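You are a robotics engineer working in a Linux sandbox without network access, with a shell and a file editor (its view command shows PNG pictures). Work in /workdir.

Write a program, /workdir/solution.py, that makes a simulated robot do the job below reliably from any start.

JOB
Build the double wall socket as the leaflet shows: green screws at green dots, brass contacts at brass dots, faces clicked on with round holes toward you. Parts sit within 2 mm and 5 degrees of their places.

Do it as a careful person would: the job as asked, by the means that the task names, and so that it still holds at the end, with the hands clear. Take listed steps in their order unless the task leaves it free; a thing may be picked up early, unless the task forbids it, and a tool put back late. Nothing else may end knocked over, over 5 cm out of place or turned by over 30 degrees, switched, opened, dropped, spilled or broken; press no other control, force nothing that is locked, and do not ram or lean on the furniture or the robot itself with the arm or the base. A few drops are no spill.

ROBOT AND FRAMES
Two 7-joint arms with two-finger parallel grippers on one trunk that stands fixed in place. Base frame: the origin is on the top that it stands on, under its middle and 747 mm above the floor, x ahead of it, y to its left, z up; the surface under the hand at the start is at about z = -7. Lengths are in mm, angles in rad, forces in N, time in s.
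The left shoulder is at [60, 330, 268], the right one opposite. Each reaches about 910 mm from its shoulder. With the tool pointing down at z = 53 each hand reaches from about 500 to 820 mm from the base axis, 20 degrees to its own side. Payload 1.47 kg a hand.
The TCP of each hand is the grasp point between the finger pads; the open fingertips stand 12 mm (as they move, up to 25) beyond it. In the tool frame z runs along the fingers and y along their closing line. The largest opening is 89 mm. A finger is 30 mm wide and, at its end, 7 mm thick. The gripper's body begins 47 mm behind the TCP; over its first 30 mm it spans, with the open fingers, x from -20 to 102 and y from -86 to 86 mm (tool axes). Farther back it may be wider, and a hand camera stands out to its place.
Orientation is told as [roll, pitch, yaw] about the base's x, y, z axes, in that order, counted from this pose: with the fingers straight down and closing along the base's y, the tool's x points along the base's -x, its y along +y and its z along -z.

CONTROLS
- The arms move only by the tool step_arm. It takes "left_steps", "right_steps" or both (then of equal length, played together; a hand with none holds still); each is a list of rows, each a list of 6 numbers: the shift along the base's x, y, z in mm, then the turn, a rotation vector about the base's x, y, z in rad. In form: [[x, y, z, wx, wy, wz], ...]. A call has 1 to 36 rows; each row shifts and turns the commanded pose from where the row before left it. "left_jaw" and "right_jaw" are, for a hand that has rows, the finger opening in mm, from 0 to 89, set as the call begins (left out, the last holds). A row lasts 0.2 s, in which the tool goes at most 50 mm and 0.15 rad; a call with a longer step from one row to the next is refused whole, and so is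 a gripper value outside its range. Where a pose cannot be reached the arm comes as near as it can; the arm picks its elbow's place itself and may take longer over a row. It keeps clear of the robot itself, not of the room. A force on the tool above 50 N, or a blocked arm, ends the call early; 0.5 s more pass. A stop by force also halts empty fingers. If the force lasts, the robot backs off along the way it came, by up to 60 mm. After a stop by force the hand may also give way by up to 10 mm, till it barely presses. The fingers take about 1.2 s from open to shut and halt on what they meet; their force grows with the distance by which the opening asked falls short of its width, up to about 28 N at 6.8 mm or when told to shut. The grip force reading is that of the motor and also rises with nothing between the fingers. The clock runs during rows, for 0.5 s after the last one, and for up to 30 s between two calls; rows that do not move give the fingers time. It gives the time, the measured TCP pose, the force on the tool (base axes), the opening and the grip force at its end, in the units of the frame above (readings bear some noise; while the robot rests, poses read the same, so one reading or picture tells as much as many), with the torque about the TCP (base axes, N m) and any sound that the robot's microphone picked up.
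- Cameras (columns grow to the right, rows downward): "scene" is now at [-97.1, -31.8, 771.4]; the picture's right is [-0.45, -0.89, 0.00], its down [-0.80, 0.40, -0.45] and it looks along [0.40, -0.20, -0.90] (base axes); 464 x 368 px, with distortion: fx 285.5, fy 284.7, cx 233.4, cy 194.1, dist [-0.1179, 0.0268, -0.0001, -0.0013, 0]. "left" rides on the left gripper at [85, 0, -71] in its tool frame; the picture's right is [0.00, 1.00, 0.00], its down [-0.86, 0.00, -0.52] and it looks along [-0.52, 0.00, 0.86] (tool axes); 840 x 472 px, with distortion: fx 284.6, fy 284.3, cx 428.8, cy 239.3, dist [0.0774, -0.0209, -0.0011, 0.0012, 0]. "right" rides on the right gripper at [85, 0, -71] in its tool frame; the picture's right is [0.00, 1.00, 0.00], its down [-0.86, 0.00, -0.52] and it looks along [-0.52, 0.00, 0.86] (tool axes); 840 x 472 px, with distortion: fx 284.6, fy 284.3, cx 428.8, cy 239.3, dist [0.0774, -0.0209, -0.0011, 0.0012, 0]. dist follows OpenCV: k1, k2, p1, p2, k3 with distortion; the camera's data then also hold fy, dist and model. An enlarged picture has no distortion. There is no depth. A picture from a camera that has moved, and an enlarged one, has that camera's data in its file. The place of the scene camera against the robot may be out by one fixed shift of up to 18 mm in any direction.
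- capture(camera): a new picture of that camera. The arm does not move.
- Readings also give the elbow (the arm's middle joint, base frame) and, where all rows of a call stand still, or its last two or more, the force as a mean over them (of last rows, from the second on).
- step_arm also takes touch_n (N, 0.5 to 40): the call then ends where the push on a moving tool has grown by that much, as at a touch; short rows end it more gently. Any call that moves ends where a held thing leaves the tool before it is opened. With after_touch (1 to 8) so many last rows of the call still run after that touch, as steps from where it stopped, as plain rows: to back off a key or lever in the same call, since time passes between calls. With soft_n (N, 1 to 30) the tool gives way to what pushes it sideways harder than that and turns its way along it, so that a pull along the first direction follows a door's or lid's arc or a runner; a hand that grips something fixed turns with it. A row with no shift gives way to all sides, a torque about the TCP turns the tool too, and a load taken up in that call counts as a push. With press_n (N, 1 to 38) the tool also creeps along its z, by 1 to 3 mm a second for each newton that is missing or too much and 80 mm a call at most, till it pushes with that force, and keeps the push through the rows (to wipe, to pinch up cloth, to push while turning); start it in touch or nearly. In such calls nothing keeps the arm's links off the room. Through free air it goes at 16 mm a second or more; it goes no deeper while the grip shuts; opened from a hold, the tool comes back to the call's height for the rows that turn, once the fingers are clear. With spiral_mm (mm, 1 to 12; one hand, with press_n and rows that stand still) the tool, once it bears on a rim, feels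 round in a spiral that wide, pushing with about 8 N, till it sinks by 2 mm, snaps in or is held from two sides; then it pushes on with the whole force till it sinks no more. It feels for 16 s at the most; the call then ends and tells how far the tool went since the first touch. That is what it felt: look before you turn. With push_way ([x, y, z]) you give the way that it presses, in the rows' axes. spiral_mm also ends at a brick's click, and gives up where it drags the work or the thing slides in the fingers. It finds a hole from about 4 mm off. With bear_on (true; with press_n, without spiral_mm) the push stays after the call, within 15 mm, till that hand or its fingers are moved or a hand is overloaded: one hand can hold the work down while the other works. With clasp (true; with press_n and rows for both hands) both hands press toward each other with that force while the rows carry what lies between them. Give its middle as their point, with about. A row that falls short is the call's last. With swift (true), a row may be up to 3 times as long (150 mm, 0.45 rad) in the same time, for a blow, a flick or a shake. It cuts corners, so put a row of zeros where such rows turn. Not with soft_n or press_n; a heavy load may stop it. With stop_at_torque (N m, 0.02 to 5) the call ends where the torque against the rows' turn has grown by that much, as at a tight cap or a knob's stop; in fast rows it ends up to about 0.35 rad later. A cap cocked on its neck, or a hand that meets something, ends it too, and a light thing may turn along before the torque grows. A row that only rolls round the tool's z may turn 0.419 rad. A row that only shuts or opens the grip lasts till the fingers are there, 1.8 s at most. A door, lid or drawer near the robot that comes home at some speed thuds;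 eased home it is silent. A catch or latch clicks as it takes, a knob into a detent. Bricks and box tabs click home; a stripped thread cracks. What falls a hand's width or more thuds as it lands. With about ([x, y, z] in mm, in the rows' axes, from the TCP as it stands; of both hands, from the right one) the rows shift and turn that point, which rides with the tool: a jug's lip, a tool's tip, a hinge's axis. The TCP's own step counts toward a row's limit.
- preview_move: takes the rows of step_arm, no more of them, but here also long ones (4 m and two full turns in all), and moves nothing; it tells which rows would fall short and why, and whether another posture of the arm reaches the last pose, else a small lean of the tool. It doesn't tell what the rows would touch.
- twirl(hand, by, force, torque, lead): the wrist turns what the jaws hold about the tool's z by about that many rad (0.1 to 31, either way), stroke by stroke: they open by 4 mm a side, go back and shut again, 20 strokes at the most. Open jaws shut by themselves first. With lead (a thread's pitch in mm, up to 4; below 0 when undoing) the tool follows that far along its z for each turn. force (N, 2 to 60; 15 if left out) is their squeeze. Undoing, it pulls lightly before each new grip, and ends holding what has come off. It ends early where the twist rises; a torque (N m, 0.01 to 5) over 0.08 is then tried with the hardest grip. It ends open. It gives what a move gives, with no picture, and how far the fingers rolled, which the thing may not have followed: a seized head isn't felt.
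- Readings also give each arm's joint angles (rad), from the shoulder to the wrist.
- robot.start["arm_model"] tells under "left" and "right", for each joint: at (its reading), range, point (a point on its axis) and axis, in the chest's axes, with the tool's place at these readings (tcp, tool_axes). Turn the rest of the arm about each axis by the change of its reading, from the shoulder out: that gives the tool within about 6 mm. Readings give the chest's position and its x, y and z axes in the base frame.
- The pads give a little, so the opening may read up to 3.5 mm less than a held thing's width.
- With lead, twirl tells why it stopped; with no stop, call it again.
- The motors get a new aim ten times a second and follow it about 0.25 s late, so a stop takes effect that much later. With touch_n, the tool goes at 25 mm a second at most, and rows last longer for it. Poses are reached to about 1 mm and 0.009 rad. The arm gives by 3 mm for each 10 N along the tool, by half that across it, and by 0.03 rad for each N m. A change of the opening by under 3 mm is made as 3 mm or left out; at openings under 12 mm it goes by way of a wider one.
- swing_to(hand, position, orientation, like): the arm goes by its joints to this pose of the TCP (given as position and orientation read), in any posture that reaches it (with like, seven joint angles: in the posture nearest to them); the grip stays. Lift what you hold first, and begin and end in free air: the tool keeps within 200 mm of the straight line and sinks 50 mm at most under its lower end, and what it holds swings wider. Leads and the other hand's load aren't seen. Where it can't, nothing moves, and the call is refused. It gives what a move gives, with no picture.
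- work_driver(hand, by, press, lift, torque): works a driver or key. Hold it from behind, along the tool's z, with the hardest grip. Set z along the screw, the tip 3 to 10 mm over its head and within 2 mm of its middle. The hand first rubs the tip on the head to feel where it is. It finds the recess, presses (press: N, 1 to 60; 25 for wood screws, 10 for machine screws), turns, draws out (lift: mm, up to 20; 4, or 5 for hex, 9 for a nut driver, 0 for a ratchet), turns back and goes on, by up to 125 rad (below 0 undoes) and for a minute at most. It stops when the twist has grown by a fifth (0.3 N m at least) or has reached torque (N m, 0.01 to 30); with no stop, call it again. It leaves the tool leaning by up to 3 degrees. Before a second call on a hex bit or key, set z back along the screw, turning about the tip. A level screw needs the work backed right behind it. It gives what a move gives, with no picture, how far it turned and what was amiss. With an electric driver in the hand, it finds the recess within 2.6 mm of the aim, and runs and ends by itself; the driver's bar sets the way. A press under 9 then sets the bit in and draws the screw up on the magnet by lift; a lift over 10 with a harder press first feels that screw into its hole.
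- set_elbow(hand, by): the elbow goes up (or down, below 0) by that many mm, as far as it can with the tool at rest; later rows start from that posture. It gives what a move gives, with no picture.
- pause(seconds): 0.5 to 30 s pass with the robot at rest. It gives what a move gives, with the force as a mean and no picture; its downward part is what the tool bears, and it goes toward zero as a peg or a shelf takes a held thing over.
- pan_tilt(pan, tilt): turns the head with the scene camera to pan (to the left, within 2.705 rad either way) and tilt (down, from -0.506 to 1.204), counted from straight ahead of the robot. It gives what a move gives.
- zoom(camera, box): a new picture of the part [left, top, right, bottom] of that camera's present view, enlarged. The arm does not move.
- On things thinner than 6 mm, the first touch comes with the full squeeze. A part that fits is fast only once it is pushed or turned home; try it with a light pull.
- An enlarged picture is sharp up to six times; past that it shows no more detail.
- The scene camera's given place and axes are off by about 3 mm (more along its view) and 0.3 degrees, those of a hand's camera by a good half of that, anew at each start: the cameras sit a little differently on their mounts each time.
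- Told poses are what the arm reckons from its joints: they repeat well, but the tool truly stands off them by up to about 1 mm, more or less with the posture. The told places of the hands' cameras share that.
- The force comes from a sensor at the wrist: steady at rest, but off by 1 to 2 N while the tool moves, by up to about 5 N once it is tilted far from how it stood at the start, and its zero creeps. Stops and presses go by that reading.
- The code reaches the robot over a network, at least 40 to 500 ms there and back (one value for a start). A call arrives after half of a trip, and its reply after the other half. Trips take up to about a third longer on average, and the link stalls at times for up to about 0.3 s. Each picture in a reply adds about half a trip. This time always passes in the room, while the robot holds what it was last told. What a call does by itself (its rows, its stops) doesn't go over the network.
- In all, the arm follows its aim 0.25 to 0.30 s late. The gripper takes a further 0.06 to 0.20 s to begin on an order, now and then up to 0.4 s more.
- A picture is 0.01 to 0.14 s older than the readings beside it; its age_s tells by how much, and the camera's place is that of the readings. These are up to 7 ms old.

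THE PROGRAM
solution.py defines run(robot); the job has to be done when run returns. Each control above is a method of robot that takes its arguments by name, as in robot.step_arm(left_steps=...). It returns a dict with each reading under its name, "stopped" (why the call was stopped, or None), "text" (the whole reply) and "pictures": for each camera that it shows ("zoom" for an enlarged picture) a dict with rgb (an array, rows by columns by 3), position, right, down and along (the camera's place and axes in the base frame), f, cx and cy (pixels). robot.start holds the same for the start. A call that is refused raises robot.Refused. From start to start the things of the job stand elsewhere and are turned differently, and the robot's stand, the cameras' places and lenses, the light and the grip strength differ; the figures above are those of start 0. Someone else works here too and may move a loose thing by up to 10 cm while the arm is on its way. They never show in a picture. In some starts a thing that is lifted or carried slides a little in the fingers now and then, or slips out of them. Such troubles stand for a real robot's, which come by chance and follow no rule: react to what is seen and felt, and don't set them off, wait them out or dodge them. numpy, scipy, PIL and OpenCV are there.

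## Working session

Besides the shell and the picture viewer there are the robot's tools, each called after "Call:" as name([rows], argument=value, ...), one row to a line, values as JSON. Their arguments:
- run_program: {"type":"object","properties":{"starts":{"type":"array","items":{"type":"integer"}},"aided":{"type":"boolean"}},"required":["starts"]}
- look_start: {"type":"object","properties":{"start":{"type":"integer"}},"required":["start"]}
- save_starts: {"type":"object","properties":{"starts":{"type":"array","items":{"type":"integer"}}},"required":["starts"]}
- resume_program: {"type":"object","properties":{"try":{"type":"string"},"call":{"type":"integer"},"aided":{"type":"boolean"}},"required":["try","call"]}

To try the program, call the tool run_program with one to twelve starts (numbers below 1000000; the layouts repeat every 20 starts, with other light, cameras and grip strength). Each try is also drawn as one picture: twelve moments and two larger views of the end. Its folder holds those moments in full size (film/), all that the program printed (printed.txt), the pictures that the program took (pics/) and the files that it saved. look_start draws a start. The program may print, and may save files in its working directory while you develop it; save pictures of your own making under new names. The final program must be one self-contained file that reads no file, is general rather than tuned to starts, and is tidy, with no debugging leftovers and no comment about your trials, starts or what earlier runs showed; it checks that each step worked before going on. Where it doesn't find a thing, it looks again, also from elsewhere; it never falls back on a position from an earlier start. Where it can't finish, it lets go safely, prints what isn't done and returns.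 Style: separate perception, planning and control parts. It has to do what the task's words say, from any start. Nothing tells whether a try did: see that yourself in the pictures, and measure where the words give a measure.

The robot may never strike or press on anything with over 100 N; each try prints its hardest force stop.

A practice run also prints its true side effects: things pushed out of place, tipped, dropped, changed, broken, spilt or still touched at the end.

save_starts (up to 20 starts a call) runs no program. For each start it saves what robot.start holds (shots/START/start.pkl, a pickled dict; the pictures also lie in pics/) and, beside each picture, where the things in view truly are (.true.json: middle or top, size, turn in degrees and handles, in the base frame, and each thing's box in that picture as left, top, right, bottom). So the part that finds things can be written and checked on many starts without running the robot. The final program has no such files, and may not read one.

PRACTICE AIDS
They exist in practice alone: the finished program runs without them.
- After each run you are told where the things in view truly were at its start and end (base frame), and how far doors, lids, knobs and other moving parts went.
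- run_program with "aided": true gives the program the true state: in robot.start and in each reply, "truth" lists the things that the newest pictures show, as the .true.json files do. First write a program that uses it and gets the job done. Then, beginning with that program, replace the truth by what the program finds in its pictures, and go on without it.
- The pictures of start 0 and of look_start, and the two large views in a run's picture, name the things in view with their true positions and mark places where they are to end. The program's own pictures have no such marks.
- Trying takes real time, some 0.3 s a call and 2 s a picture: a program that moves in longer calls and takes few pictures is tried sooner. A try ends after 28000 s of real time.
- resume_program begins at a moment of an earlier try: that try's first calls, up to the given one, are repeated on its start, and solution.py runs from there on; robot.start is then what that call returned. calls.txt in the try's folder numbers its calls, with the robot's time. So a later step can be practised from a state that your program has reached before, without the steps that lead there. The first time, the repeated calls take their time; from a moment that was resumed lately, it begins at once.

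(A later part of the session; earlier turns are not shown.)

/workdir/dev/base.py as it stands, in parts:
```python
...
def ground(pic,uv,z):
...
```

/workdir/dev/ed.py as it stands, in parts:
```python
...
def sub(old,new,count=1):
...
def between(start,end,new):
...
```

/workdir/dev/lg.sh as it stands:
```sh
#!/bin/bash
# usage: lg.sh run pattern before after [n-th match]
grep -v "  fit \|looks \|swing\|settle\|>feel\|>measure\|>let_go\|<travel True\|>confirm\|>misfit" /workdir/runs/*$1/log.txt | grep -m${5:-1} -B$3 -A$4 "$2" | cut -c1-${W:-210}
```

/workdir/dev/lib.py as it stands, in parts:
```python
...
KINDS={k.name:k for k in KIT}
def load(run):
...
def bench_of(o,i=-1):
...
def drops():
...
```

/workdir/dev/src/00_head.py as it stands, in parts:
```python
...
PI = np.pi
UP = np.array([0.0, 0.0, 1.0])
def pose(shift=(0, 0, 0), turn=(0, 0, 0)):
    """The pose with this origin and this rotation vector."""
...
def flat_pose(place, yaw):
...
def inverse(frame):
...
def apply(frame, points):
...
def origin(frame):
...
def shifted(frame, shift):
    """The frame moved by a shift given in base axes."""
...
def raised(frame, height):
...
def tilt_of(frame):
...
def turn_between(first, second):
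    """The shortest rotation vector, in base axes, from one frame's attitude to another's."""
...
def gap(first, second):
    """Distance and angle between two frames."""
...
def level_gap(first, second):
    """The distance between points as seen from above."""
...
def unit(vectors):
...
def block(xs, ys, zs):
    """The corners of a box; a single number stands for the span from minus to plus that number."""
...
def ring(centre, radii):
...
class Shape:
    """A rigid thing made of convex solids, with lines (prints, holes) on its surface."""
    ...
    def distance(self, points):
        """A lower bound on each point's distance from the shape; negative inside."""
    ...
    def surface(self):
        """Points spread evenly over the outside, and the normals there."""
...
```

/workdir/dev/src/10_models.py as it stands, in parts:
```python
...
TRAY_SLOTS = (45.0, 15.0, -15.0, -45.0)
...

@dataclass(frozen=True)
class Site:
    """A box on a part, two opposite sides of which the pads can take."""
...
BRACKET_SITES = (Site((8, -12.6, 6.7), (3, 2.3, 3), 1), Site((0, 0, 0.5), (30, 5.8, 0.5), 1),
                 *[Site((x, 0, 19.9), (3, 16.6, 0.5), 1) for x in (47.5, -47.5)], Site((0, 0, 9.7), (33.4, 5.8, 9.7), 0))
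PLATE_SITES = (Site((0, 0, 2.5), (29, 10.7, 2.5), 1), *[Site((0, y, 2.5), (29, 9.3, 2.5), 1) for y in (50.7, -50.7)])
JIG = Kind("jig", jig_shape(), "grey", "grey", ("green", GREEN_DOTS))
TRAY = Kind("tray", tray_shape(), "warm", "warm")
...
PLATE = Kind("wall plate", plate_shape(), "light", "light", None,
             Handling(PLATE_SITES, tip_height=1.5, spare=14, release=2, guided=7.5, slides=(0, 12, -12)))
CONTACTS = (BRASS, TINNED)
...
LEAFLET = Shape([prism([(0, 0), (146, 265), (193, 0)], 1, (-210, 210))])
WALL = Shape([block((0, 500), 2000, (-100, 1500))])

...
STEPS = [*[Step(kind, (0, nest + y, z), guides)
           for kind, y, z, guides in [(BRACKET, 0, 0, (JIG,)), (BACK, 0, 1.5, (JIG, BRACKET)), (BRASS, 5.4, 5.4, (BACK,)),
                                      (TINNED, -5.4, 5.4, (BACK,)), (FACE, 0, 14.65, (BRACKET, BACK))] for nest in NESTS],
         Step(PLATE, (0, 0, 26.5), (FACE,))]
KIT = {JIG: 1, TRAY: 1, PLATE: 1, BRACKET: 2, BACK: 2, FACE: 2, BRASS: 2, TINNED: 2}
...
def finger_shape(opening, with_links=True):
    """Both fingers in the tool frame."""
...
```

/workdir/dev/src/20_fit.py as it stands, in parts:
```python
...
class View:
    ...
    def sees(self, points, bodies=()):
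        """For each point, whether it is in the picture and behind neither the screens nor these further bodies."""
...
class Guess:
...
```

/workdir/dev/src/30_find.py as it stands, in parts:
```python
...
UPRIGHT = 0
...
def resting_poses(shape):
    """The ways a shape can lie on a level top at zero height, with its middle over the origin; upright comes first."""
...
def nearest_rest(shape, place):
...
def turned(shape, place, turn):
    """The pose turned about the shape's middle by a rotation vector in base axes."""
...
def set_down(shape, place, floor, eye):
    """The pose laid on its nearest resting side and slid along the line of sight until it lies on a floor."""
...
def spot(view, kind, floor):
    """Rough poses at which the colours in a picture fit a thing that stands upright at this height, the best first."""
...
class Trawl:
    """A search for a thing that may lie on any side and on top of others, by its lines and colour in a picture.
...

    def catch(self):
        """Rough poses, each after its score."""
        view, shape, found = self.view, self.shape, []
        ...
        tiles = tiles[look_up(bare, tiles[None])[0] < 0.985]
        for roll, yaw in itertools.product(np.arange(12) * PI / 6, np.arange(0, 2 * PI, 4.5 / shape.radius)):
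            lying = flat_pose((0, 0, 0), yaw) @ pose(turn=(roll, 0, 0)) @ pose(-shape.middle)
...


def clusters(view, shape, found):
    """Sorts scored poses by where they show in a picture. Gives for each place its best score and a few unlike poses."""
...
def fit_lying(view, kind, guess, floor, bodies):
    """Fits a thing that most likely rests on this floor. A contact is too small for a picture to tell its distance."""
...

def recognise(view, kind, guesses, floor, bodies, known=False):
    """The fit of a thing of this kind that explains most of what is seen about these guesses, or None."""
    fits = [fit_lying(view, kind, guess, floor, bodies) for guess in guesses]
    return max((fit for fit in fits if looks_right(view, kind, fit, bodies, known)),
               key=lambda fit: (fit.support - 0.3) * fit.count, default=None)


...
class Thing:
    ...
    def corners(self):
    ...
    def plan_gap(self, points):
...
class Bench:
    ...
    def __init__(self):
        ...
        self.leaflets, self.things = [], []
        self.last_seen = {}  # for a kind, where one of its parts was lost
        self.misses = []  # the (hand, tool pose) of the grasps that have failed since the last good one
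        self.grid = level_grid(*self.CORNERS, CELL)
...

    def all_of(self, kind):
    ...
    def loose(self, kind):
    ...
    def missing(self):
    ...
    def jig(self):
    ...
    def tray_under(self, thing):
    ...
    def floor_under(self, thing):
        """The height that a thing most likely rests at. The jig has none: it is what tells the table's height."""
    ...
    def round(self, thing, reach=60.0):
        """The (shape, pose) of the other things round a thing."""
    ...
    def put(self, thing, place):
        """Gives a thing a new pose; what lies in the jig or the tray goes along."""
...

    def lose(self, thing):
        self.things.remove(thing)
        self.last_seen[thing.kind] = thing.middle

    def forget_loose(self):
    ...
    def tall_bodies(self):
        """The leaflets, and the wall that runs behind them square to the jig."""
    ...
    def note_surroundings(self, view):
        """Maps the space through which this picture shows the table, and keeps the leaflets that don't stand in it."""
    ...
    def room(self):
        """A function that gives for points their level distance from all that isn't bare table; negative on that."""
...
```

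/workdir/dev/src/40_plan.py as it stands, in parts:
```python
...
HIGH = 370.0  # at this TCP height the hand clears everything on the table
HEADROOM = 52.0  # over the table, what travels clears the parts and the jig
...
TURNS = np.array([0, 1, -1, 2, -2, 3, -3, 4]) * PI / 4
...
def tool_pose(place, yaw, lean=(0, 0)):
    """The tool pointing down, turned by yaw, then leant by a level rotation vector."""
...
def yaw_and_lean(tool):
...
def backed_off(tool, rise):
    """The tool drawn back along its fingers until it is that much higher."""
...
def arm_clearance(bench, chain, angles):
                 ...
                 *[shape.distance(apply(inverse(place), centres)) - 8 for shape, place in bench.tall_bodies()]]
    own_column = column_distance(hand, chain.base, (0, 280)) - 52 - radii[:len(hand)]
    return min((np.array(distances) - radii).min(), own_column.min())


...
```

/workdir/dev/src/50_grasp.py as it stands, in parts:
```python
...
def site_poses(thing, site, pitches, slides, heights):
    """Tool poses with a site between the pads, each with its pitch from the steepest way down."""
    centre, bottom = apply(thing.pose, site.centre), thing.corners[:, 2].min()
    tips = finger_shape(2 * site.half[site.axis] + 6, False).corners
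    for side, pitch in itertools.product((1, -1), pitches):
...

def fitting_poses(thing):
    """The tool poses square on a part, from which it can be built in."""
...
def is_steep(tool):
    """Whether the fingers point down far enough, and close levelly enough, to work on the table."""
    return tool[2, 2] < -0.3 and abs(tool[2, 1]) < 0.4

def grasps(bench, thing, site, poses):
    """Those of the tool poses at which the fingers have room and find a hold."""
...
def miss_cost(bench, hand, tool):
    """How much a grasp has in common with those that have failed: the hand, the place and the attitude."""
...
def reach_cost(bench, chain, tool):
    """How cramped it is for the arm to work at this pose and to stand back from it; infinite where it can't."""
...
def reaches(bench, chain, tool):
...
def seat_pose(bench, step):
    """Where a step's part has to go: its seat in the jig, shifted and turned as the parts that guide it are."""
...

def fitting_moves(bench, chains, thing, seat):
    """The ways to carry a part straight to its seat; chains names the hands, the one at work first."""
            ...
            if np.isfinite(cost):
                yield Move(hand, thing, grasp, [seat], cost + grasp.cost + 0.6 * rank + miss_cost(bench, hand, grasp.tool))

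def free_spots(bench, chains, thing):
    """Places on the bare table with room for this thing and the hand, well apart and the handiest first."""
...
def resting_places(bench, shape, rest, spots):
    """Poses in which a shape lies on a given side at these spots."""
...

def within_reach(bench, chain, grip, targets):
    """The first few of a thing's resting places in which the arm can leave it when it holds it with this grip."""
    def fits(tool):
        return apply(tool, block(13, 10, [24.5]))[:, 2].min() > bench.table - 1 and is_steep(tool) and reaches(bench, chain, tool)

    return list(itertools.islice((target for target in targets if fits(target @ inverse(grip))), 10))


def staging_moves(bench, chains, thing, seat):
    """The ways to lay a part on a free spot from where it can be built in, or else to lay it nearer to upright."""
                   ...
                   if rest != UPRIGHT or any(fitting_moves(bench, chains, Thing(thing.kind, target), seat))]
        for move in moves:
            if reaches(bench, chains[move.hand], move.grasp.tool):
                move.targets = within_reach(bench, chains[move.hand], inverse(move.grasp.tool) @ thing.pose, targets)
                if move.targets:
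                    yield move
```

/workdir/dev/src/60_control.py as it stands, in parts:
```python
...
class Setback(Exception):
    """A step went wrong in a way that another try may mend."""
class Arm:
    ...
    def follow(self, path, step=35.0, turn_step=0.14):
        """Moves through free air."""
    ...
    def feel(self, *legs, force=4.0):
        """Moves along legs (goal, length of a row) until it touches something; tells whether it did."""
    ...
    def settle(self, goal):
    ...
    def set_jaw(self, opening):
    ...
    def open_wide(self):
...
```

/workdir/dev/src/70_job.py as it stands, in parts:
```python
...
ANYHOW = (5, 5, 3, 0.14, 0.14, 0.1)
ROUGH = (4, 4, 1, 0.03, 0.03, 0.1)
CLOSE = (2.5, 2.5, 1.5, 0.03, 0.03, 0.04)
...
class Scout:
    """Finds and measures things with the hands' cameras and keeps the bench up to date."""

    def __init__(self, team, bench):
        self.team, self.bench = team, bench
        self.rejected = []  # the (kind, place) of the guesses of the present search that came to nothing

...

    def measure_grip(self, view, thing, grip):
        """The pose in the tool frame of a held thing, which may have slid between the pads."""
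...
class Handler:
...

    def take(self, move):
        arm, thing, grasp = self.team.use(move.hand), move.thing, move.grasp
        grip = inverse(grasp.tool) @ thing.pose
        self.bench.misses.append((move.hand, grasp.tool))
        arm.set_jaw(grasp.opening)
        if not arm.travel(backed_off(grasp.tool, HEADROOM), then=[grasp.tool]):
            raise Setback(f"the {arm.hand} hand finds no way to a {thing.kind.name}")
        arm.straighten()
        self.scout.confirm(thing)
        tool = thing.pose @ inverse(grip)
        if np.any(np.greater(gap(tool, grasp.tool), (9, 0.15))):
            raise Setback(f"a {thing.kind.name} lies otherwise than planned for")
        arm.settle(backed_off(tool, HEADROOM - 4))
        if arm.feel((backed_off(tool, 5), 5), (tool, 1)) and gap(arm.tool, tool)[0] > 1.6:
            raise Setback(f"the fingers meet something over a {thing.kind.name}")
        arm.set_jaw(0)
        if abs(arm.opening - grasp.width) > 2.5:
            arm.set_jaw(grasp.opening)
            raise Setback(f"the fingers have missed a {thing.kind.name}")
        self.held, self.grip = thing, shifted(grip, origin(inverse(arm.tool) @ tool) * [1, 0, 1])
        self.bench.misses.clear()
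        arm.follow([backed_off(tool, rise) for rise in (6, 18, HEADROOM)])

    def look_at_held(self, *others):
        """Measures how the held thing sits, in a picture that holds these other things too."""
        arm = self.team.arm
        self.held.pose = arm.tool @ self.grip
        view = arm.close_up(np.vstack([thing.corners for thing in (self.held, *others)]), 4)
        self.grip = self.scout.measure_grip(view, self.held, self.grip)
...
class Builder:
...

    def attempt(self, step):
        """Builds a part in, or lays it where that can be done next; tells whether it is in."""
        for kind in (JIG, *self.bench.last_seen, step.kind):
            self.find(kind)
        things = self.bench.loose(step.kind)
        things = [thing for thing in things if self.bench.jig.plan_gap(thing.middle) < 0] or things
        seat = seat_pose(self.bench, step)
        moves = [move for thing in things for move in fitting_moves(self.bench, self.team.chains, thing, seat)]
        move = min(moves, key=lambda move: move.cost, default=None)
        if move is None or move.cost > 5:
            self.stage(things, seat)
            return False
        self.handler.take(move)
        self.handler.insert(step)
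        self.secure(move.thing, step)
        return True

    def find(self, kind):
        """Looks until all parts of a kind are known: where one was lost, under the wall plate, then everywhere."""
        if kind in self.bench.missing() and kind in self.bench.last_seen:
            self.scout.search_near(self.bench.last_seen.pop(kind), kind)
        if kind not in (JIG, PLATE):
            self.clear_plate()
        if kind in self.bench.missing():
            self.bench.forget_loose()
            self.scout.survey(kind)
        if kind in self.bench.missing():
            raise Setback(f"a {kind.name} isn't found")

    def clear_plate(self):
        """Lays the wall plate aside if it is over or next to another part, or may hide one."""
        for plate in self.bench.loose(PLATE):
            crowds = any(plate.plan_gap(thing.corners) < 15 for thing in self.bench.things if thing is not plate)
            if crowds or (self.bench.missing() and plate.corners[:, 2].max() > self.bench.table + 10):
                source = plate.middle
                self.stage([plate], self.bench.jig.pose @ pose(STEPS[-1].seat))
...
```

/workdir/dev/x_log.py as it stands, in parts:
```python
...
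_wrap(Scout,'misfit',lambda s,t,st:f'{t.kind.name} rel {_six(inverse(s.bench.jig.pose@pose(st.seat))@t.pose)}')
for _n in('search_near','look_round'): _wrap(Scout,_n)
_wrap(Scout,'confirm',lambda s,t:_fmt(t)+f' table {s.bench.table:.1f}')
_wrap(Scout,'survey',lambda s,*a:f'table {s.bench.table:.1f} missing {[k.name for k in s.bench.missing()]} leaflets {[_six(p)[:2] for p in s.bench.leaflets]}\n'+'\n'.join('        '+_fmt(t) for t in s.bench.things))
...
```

```bash
cd /workdir/dev; cat > e.py <<'E'
from ed import *
sub('''    def catch(self):
        """Rough poses, each after its score."""''','''    def catch(self, rolls):
        """Rough poses of the shape as it lies rolled by one of these angles, each after its score."""''')
sub("itertools.product(np.arange(12) * PI / 6, np.arange(0, 2 * PI, 4.5","itertools.product(rolls, np.arange(0, 2 * PI, 4.5")
sub('''def recognise(view, kind, guesses, floor, bodies, known=False):
    """The fit of a thing of this kind that explains most of what is seen about these guesses, or None."""
    fits = [fit_lying(view, kind, guess, floor, bodies) for guess in guesses]
    return max((fit for fit in fits if looks_right(view, kind, fit, bodies, known)),
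               key=lambda fit: (fit.support - 0.3) * fit.count, default=None)
''','''def recognise(view, kind, guesses, floor, bodies, known=False):
    """The fit of a thing of this kind that explains most of what is seen about these guesses, or None."""
    fits = [fit_lying(view, kind, guess, floor, bodies) for guess in guesses]
    return max((fit for fit in fits if looks_right(view, kind, fit, bodies, known)),
               key=lambda fit: (fit.support - 0.3) * fit.count ** 0.5, default=None)
''')
sub('''        self.last_seen = {}  # for a kind, where one of its parts was lost
''','''        self.last_seen = {}  # for a kind, where one of its parts was lost, until that has been taken again
''')
sub("        self.last_seen[thing.kind] = thing.middle\n","        self.last_seen.setdefault(thing.kind, thing.middle)\n")
sub('''    def lose(self, thing):''','''    def ground(self, thing, eye):
        """Slides a thing along the line of sight until it rests on what is known to be under it, if that is near."""
        step = unit(eye - thing.middle) * 0.5
        points = np.vstack([thing.corners, apply(thing.pose, thing.kind.shape.surface[0][:300])])
        for count in range(-10, 60):
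            moved = points + count * step
            gaps = [shape.distance(apply(inverse(place), moved)).min() for shape, place in self.round(thing)]
            if min([moved[:, 2].min() - self.table, *gaps]) > -0.5:
                thing.pose = shifted(thing.pose, count * step) if count > -10 else thing.pose
                return

    def lose(self, thing):''')
between("    def __init__(self, team, bench):\n        self.team, self.bench = team, bench\n        self.rejected","    def measure_grip",'''    SURE = 1.2  # a find with this merit ends a search

    def __init__(self, team, bench):
        self.team, self.bench = team, bench
        self.rejected = []  # the guessed things of the present search that came to nothing
        self.finds = []  # the places at which lost parts have been found so far

    def survey(self, wanted=None):
        """Looks over the table from all stations, or until no part of the wanted kind is missing."""
        self.rejected = []
        for hand in list(self.team.chains):
            for x, y, yaw in STATIONS:
                if wanted and wanted not in self.bench.missing():
                    return
                arm = self.team.use(hand)
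                arm.open_wide()
                if arm.travel(tool_pose((x, arm.side * y, HIGH - 20), arm.side * yaw)):
                    arm.straighten()
                    if not arm.calibrated:
                        arm.calibrate()
                    self.look_round()

    def circle(self, point):
        """Takes the camera to three sides of a point, in turn, and looks round from each."""
        self.rejected = []
        arm = self.team.arm
        arm.open_wide()
        above = np.r_[point[:2], self.bench.table + 170]
        for yaw in yaw_and_lean(arm.aim)[0] + np.array([0, 2.1, -2.1]):
            goals = (tool_pose(above, yaw + turn) @ pose((back, 0, 0)) for back in (0, 90) for turn in TURNS[:3])
            if any(reaches(self.bench, arm.chain, goal) and arm.travel(goal) for goal in goals):
                self.look_round()
                yield

    def search_near(self, point):
        """Looks round a point until nothing is missing."""
        for _ in self.circle(point) if self.bench.missing() else ():
            if not self.bench.missing():
                return

    def recover(self, kind, point):
        """Searches round a point for a part that has been moved or has fallen anyhow."""
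        finds = []
        for _ in self.circle(point):
            if kind not in self.bench.missing():
                return
            finds = sorted([*finds, *self.comb(kind, point)], key=lambda find: -find[0])
            if finds and finds[0][0] > self.SURE:
                break
        for _, thing in finds[:1]:
            self.bench.things.append(thing)
            self.finds.append(thing.middle)

    def comb(self, kind, point):
        """The things of a kind that seem to lie round a point, each after its merit. What was found before has less."""
        rolls = np.radians([-20, 0, 20] if kind is PLATE else range(0, 360, 30))
        point, groups = np.r_[point[:2], self.bench.table], []
        for centre in [point, *ring(point, 125)[::3]]:
            if all(score < self.SURE / 2 for score, _ in groups):
                view = self.team.arm.close_up(centre[None], 75)
                bodies = [thing.body for thing in self.bench.things if thing.plan_gap(centre) < 120]
                found = clusters(view, kind.shape, Trawl(view, kind, centre, bodies).catch(rolls))
                groups += [group for group in found[:8] if self.may_lie(view, Thing(kind, group[1][0]))]
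        for score, places in sorted(groups, key=lambda group: -group[0])[:5]:
            thing = Thing(kind, places[0])
            support = self.identify(thing, [Guess(place, FALLEN, 8) for place in places], known=True, screened=False)
            if support and not self.is_known(thing):
                yield score + support - 0.15 * sum(level_gap(find, thing.middle) < 15 for find in self.finds), thing

    def look_round(self):
        """Adds the missing things that are in view and lie upright."""
        view = self.team.arm.view()
        self.bench.note_surroundings(view)
        for kind in KIT:
            for guesses in self.sightings(view, kind) if kind in self.bench.missing() else ():
                thing = Thing(kind, guesses[0].pose)
                if kind in self.bench.missing() and self.may_lie(view, thing):
                    found = self.identify(thing, guesses, known=False) and not self.is_known(thing)
                    (self.bench.things if found else self.rejected).append(thing)

    def sightings(self, view, kind):
        """For each place that is worth a closer look, the guesses at how a thing of this kind lies there."""
        if kind in CONTACTS:
            return [[Guess(tray.pose @ pose((0, y, 0)), CLOSE, 2)] for tray in self.bench.all_of(TRAY) for y in TRAY_SLOTS]
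        if kind is PLATE:
            return [[Guess(place, ANYHOW, 16)] for place in spot(view, kind, self.bench.table + 14)]
        return [[Guess(turned(kind.shape, place, UP * yaw), ROUGH, 7 if kind is JIG else 3)
                 for yaw in ((0, PI) if kind.mark else (0,))] for place in spot(view, kind, self.bench.table)
                if all(other.plan_gap(origin(place)) > 0 for other in self.bench.things)]

    def may_lie(self, view, thing):
        """Whether a guessed thing is in plain view and on the table, and is neither known nor rejected twice."""
        middle = thing.middle
        return (view.sees(thing.corners).mean() > 0.9 and not self.is_known(thing)
                and sum(other.kind is thing.kind and level_gap(other.middle, middle) < 20 for other in self.rejected) < 2
                and all(level_gap(middle, chain.base) > 85 for chain in self.team.chains.values())
                and all(shape.distance(apply(inverse(place), [middle]))[0] > 0 for shape, place in self.bench.tall_bodies())
                and self.bench.room()(middle[None])[0] > -thing.kind.shape.radius - 70)

    def is_known(self, thing):
        return any(other.kind.shape is thing.kind.shape and level_gap(other.middle, thing.middle) < 8
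                   and np.abs(np.diag(inverse(other.pose) @ thing.pose)).min() > 0.8 for other in self.bench.things)

    def identify(self, thing, guesses, known, screened=True):
        """Measures a thing in an enlarged picture; gives the support that its lines have there, or 0 if it isn't there."""
        view = self.team.arm.close_up(thing.corners, 3 * guesses[0].spread[0])
        floor = self.bench.floor_under(thing)
        fit = recognise(view, thing.kind, guesses, floor, self.bench.round(thing) if screened else [], known)
        if fit is None:
            return 0.0
        self.bench.put(thing, fit.pose)
        if thing.kind in CONTACTS and abs(thing.corners[:, 2].min() - floor) > 0.5:
            self.bench.ground(thing, origin(view.camera))
        return fit.support

    def confirm(self, thing):
        """Measures a loose thing anew; one that is no longer there is forgotten."""
        tray = self.bench.tray_under(thing)
        if tray:
            self.identify(tray, [Guess(tray.pose, ROUGH, 2)], known=True)
        if not self.identify(thing, [Guess(thing.pose, CLOSE, 2), Guess(thing.pose, ANYHOW, 5)], known=True):
            self.bench.lose(thing)
            raise Setback(f"a {thing.kind.name} is no longer where it was")

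''')
sub('''keeps the bench up to date."""

    SURE''','''keeps the bench up to date."""
    SURE''')
sub("ROUGH = (4, 4,","FALLEN = (2.5, 2.5, 2.5, 0.2, 0.2, 0.1)\nROUGH = (4, 4,")
between("    def take(self, move):","    def look_at_held",'''    def take(self, move):
        arm, thing, grasp = self.team.use(move.hand), move.thing, move.grasp
        planned = thing.pose
        self.bench.misses.append((move.hand, grasp.tool))
        arm.set_jaw(grasp.opening)
        if not arm.travel(backed_off(grasp.tool, HEADROOM), then=[grasp.tool]):
            raise Setback(f"the {arm.hand} hand finds no way to a {thing.kind.name}")
        arm.straighten()
        self.scout.confirm(thing)
        if np.any(np.greater(gap(planned, thing.pose), (9, 0.15))):
            raise Setback(f"a {thing.kind.name} lies otherwise than planned for")
        pinch = apply(grasp.tool, (0, 0, 20))
        tool = flat_pose(apply(thing.pose @ inverse(planned), pinch), turn_between(planned, thing.pose)[2])
        tool = tool @ shifted(grasp.tool, -pinch)
        arm.settle(backed_off(tool, HEADROOM - 4))
        if arm.feel((backed_off(tool, 7), 5), (tool, 1), force=3) and arm.tool[2, 3] > tool[2, 3] + 3.2:
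            raise Setback(f"the fingers meet something over a {thing.kind.name}")
        arm.set_jaw(0)
        if abs(arm.opening - grasp.width) > 2.5:
            arm.set_jaw(grasp.opening)
            self.bench.lose(thing)
            raise Setback(f"the fingers have missed a {thing.kind.name}")
        self.held, self.grip = thing, shifted(inverse(grasp.tool) @ planned, origin(inverse(arm.tool) @ tool) * [1, 0, 1])
        self.bench.misses.clear()
        self.bench.last_seen.pop(thing.kind, None)
        arm.follow([raised(tool, rise) for rise in (6, 18, HEADROOM)])

''')
between("    def attempt(self, step):","    def clear_plate",'''    def attempt(self, step):
        """Builds a part in, or lays it where that can be done next; tells whether it is in."""
        was_lost = step.kind in self.bench.missing()
        for kind in (JIG, *self.bench.last_seen, step.kind):
            self.find(kind)
        seat, things = seat_pose(self.bench, step), self.bench.loose(step.kind)
        things = [thing for thing in things if self.bench.jig.plan_gap(thing.corners) < 0] or things
        if was_lost and lies_in(things[0], seat):
            self.secure(things[0], step)
            return True
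        moves = [move for thing in things for move in fitting_moves(self.bench, self.team.chains, thing, seat)]
        move = min(moves, key=lambda move: move.cost, default=None)
        if move is None or move.cost > 5:
            self.stage(things, seat)
            return False
        self.handler.take(move)
        self.handler.insert(step)
        self.secure(move.thing, step)
        return True

    def find(self, kind):
        """Looks until all parts of a kind are known: where one was lost, under the wall plate, then everywhere."""
        if kind in self.bench.missing() and kind in self.bench.last_seen:
            self.scout.recover(kind, self.bench.last_seen[kind])
        if kind not in (JIG, PLATE):
            self.clear_plate()
        if kind in self.bench.missing():
            self.bench.forget_loose()
            self.scout.survey()
        for tray in self.bench.all_of(TRAY) if kind in CONTACTS and kind in self.bench.missing() else ():
            self.scout.search_near(tray.middle)
        if kind in self.bench.missing():
            raise Setback(f"a {kind.name} isn't found")

''')
sub('''    def survey(self, wanted=None):
        """Looks over the table from all stations, or until no part of the wanted kind is missing."""''','''    def survey(self):
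        """Looks over the table from all stations."""''')
sub('''                if wanted and wanted not in self.bench.missing():
                    return
''','')
sub('''@dataclass
class Move:''','''def lies_in(thing, seat):
    """Whether a part lies about as it has to in its seat."""
    turns = (0,) if thing.kind.mark else (0, PI)
    return any(np.less(gap(thing.pose, seat @ flat_pose((0, 0, 0), turn)), (4, 0.1)).all() for turn in turns)


@dataclass
class Move:''')
# planning of staging
sub("tips = finger_shape(2 * site.half[site.axis] + 6, False).corners","tips = finger_shape(2 * site.half[site.axis], False).corners")
between("def staging_moves",None,'''def is_handy(bench, chains, thing, seat):
    """Whether a part that lies so can be built in or, if it lies on its side, be taken by a hand that leans to right it."""
    if nearest_rest(*thing.body) == UPRIGHT:
        return any(move.cost < 1.5 for move in fitting_moves(bench, chains, thing, seat, fresh=True))
    top = thing.pose[:3, 2]
    tool = tool_pose(thing.middle, np.arctan2(top[1], top[0]), unit(np.cross(UP, top))[:2] * 1.05) @ pose((15, 0, -22))
    return any(reaches(bench, chain, tool) for chain in chains.values())


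def staging_moves(bench, chains, thing, seat):
    """The ways to lay a part handily on a free spot: upright if that can be, or else as near to that as can be."""
    shape, sites = thing.kind.shape, thing.kind.handling.sites
    pitches = np.radians([0, 15, -15, 25, -25, 35, -35, 45, -45, 55, -55, 64, -64])
    heights = (0.8, 5, 10) if thing.corners[:, 2].max() > bench.table + 8 else (0.8,)
    choices = [*grasps(bench, thing, sites[0], fitting_poses(thing))]
    for site in sites:
        if abs(thing.pose[2, site.axis]) < 0.5:
            choices += grasps(bench, thing, site, site_poses(thing, site, pitches, (0, 4, -4, 9, -9, 18, -18), heights))
    moves = [Move(hand, thing, grasp, [], grasp.cost + 0.1 * rank + miss_cost(bench, hand, grasp.tool))
             for grasp in choices for rank, hand in enumerate(chains)]
    for move in moves:
        move.cost += reach_cost(bench, chains[move.hand], move.grasp.tool)
    moves = sorted((move for move in moves if np.isfinite(move.cost)), key=lambda move: move.cost)
    spots = free_spots(bench, chains, thing)
    for rest in np.argsort([-lying[2, 2] for lying in resting_poses(shape)]):
        targets = [target for target in resting_places(bench, shape, rest, spots)
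                   if is_handy(bench, chains, Thing(thing.kind, target), seat)]
        for move in moves:
            move.targets = within_reach(bench, chains[move.hand], inverse(move.grasp.tool) @ thing.pose, targets)
            if move.targets:
                yield move


''')
sub('''def fitting_moves(bench, chains, thing, seat):''','''def fitting_moves(bench, chains, thing, seat):''')
sub("fitting_moves(bench, chains, thing, seat, fresh=True))","fitting_moves(bench, chains, thing, seat))")
sub("cost + grasp.cost + 0.6 * rank + miss_cost(bench, hand, grasp.tool))","cost + grasp.cost + 0.6 * rank)")
sub('''        move = min(moves, key=lambda move: move.cost, default=None)
        if move is None or move.cost > 5:''','''        for move in moves:
            move.cost += miss_cost(self.bench, move.hand, move.grasp.tool)
        move = min(moves, key=lambda move: move.cost, default=None)
        if move is None or move.cost > 5:''')
between("def within_reach","def is_handy",'''def within_reach(bench, chain, grip, targets):
    """The first few of a thing's resting places, all on the same side, in which the arm can leave it with this grip."""
    for tool in [target @ inverse(grip) for target in targets[:1]]:
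        if apply(tool, block(14, 10, [24]))[:, 2].min() < bench.table - 1 or not is_steep(tool):
            return []
    return list(itertools.islice((target for target in targets if reaches(bench, chain, target @ inverse(grip))), 10))


''')
sub("return tool[2, 2] < -0.3 and abs(tool[2, 1]) < 0.4","return tool[2, 2] < -0.4 and tool[2, 0] > -0.55 and abs(tool[2, 1]) < 0.5")
sub(", Site((0, 0, 9.7), (33.4, 5.8, 9.7), 0))",",\n                 Site((8, -10.8, 5.6), (4.1, 1.5, 5.6), 0), Site((0, 0, 9.7), (33.4, 5.8, 9.7), 0))")
sub('''    own_column = column''','''    distances += [JIG_SPACE.distance(apply(inverse(jig.pose), centres)) for jig in bench.all_of(JIG)]
    own_column = column''')
sub("WALL = Shape","JIG_SPACE = Shape([block(57, 48, (-12, 33))])  # what the jig and the socket in it take up\nWALL = Shape")
E
python3 e.py; sed -i "s/for _n in('search_near','look_round')/for _n in('search_near','look_round','recover')/; s/^_wrap(Scout,'confirm'/_wrap(Scout,'identify',lambda s,t,*a:_fmt(t))\n_wrap(Scout,'confirm'/" x_log.py; sed -i 's/|>confirm\\/|>confirm\\|>identify\\/' lg.sh
cat > plan_t.py <<'E'
from lib import *
import multiprocessing as mp
cv2.setNumThreads(1)
D=drops();R=[x for x in pickle.load(open('hunt2.pkl','rb')) if x[3] and x[1]==0]
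def job(x):
    d=D[x[0]];i=d['idx'][0];b=bench_of(d['o'],i);kind=KINDS[d['kind']];t=Thing(kind,x[-1]);b.things.append(t)
    eye=origin(d['o'][i]['camera'])
    if kind in CONTACTS:
        if d['truth']['foot_top_z'][0]<b.table+3 and d['truth']['tilt'] in(0,90): t.pose=set_down(kind.shape,t.pose,b.table,eye)
        else: b.ground(t,eye)
    seat=b.jig.pose@pose(next(s for s in STEPS if s.kind is kind).seat);t0=time.time();out=f"{x[0]} {kind.name[:5]} t{np.degrees(tilt_of(t.pose)):.0f} h{t.corners[:,2].min()-b.table:.0f} dz{t.middle[2]-d['truth']['centre'][2]:.0f}:"
    for _ in range(4):
        if any(fitting_moves(b,CH,t,seat)): return out+f' fit {time.time()-t0:.0f}s'
        m=next(staging_moves(b,CH,t,seat),None)
        if m is None: return out+' NONE'
        e=m.targets[0]@inverse(t.pose)@m.grasp.tool
        out+=f" w{m.grasp.width:.0f} p{np.degrees(np.arcsin(m.grasp.tool[2,0])):.0f}>{np.degrees(np.arcsin(e[2,0])):.0f} t{np.degrees(tilt_of(m.targets[0])):.0f};";t.pose=m.targets[0]
    return out+' LOOP'
sel=[int(a) for a in sys.argv[1:]]
O=mp.Pool().map(job,[x for x in R if not sel or x[0] in sel],1)
print(' | '.join(o for o in O if ': fit' not in o));print([o.split()[0] for o in O if ': fit' in o])
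E
export OMP_NUM_THREADS=1 OPENBLAS_NUM_THREADS=1; time python3 plan_t.py
```

```text
2 brack t180 h1 dz-1: w67 p0>-0 t180; w67 p-25>65 t90; w8 p-0>34 t56; w8 p0>55 t0; LOOP | 3 brass t90 h0 dz-1: w18 p0>0 t90; w18 p-0>-0 t90; w18 p-0>-0 t90; w18 p-0>-0 t90; LOOP | 7 tinne t88 h12 dz-0: w18 p0>3 t90; w18 p-0>-0 t90; w18 p-0>-0 t90; w18 p-0>-0 t90; LOOP | 10 brack t55 h12 dz-1: w8 p24>-29 t0; fit 1s | 12 tinne t66 h-0 dz-2: w48 p45>-21 t0; fit 2s | 14 brass t96 h12 dz-1: w18 p15>16 t90; w18 p0>0 t90; w18 p-0>-0 t90; w18 p-0>-0 t90; LOOP | 16 tinne t66 h12 dz3: w48 p45>-21 t0; fit 1s | 20 brass t90 h18 dz5: w18 p0>10 t90; w18 p0>0 t90; w18 p0>0 t90; w18 p0>0 t90; LOOP | 21 tinne t90 h-0 dz-2: w48 p-0>-0 t90; w48 p-0>-0 t90; w48 p-0>-0 t90; w48 p-0>-0 t90; LOOP | 22 brass t87 h12 dz0: w18 p0>4 t90; w18 p-0>-0 t90; w18 p-0>-0 t90; w18 p-0>-0 t90; LOOP | 23 brack t91 h-0 dz-1: NONE | 28 brass t90 h-0 dz-1: w18 p0>0 t90; w18 p-0>-0 t90; w18 p-0>-0 t90; w18 p-0>-0 t90; LOOP | 29 tinne t90 h0 dz-1: w18 p0>-0 t90; w18 p-0>-0 t90; w18 p-0>-0 t90; w18 p-0>-0 t90; LOOP | 35 face t164 h-11 dz-30: NONE | 37 brass t90 h0 dz-2: w18 p-0>0 t90; w18 p0>0 t90; w18 p0>0 t90; w18 p0>0 t90; LOOP | 40 brass t91 h13 dz-2: w48 p25>24 t90; w48 p-0>-0 t90; w48 p-0>-0 t90; w48 p-0>-0 t90; LOOP | 42 tinne t66 h12 dz1: w48 p0>66 t0; fit 1s | 43 back t36 h15 dz-1: NONE | 45 brack t61 h1 dz-4: w8 p-15>46 t0; fit 2s | 46 brass t87 h22 dz2: w18 p15>-4 t90; w18 p0>0 t90; w18 p0>0 t90; w18 p0>0 t90; LOOP | 47 tinne t109 h2 dz-2: w48 p0>-19 t90; w18 p0>0 t90; w18 p0>0 t90; w18 p0>0 t90; LOOP | 49 brass t110 h12 dz3: w48 p15>-5 t90; w48 p-0>-0 t90; w48 p-0>-0 t90; w48 p-0>-0 t90; LOOP | 50 brack t61 h1 dz-1: w8 p35>-26 t0; fit 2s | 51 tinne t99 h21 dz11: w18 p-0>8 t90; w18 p-0>-0 t90; w18 p-0>-0 t90; w18 p-0>-0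 t90; LOOP | 52 back t12 h14 dz-1: w34 p-0>-2 t0; fit 2s | 53 brass t90 h20 dz8: w48 p-0>0 t90; w18 p0>0 t90; w18 p0>0 t90; w18 p0>0 t90; LOOP | 54 brack t61 h0 dz-0: w8 p-15>46 t0; fit 2s | 55 tinne t94 h12 dz1: w18 p-0>-5 t90; w48 p-0>-0 t90; w48 p-0>-0 t90; w48 p-0>-0 t90; LOOP | 58 brack t61 h0 dz0: w8 p-15>46 t0; fit 2s | 59 brass t96 h4 dz2: w48 p0>-6 t90; w48 p-0>-0 t90; w48 p-0>-0 t90; w48 p-0>-0 t90; LOOP | 62 brass t90 h12 dz-1: w48 p0>-0 t90; w18 p-0>-0 t90; w18 p-0>-0 t90; w18 p-0>-0 t90; LOOP | 63 brack t61 h0 dz-1: w8 p-15>46 t0; fit 1s | 64 tinne t89 h12 dz0: w18 p0>3 t90; w48 p-0>-0 t90; w48 p-0>-0 t90; w48 p-0>-0 t90; LOOP | 68 brass t97 h11 dz-4: w18 p0>1 t90; w48 p-0>-0 t90; w48 p-0>-0 t90; w48 p-0>-0 t90; LOOP | 70 brass t90 h-0 dz-1: w18 p0>0 t90; w18 p-0>-0 t90; w18 p-0>-0 t90; w18 p-0>-0 t90; LOOP | 72 tinne t90 h-0 dz-5: w48 p15>15 t90; w18 p0>0 t90; w18 p0>0 t90; w18 p0>0 t90; LOOP | 74 face t180 h-0 dz-1: w63 p-25>65 t90; w63 p-25>65 t0; fit 8s | 75 brack t9 h9 dz-21: w33 p-0>-0 t0; fit 3s | 76 brass t90 h0 dz-3: w18 p0>-0 t90; w18 p-0>-0 t90; w18 p-0>-0 t90; w18 p-0>-0 t90; LOOP | 77 tinne t100 h-0 dz-1: w18 p0>-5 t90; w18 p0>0 t90; w18 p0>0 t90; w18 p0>0 t90; LOOP
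['0', '1', '5', '6', '8', '9', '11', '15', '17', '18', '19', '24', '25', '26', '27', '31', '32', '33', '34', '36', '38', '41', '44', '56', '57', '60', '65', '66', '67', '71', '73']
real	3m5.656s
user	5m57.091s
sys	0m7.421s
```

```bash
cd /workdir/dev; cat > e.py <<'E'
from ed import *
sub("(0, 4, -4, 9, -9, 18, -18)","(0, 5.5, -5.5, 11, -11, 18, -18)")
sub("and abs(tool[2, 1]) < 0.5","and abs(tool[2, 1]) < 0.7")
sub("if abs(thing.pose[2, site.axis]) < 0.5:","if abs(thing.pose[2, site.axis]) < 0.7:")
sub("Site((8, -10.8, 5.6), (4.1, 1.5, 5.6), 0), Site","*[Site((8, -10.8, 5.6), (4.1, 1.5, 5.6), axis) for axis in (0, 2)],\n                 Site")
E
python3 e.py; export OMP_NUM_THREADS=1 OPENBLAS_NUM_THREADS=1; time python3 plan_t.py 3 7 14 21 23 43 28 37 47 64 70 76 77
```

```text
3 brass t90 h0 dz-1: w18 p0>0 t90; w48 p64>-26 t0; fit 2s | 7 tinne t88 h12 dz-0: w18 p0>3 t90; w48 p64>-26 t0; fit 2s | 14 brass t96 h12 dz-1: w18 p15>16 t90; w48 p64>-26 t0; fit 2s | 21 tinne t90 h-0 dz-2: w48 p-0>-0 t90; w48 p-0>-0 t90; w48 p-0>-0 t90; w48 p-0>-0 t90; LOOP | 23 brack t91 h-0 dz-1: NONE | 28 brass t90 h-0 dz-1: w18 p0>0 t90; w48 p64>-26 t0; fit 2s | 37 brass t90 h0 dz-2: w18 p-0>0 t90; w48 p64>-26 t0; fit 2s | 47 tinne t109 h2 dz-2: w48 p0>-19 t90; w18 p0>0 t90; w18 p0>0 t90; w18 p0>0 t90; LOOP | 64 tinne t89 h12 dz0: w18 p0>3 t90; w48 p-0>-0 t90; w48 p-0>-0 t90; w48 p-0>-0 t90; LOOP | 70 brass t90 h-0 dz-1: w18 p0>0 t90; w48 p64>-26 t0; fit 3s | 76 brass t90 h0 dz-3: w18 p0>-0 t90; w48 p64>-26 t0; fit 3s | 77 tinne t100 h-0 dz-1: w18 p0>-5 t90; w48 p64>-26 t0; fit 2s
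['43']
real	0m40.698s
user	1m15.413s
sys	0m1.406s
```

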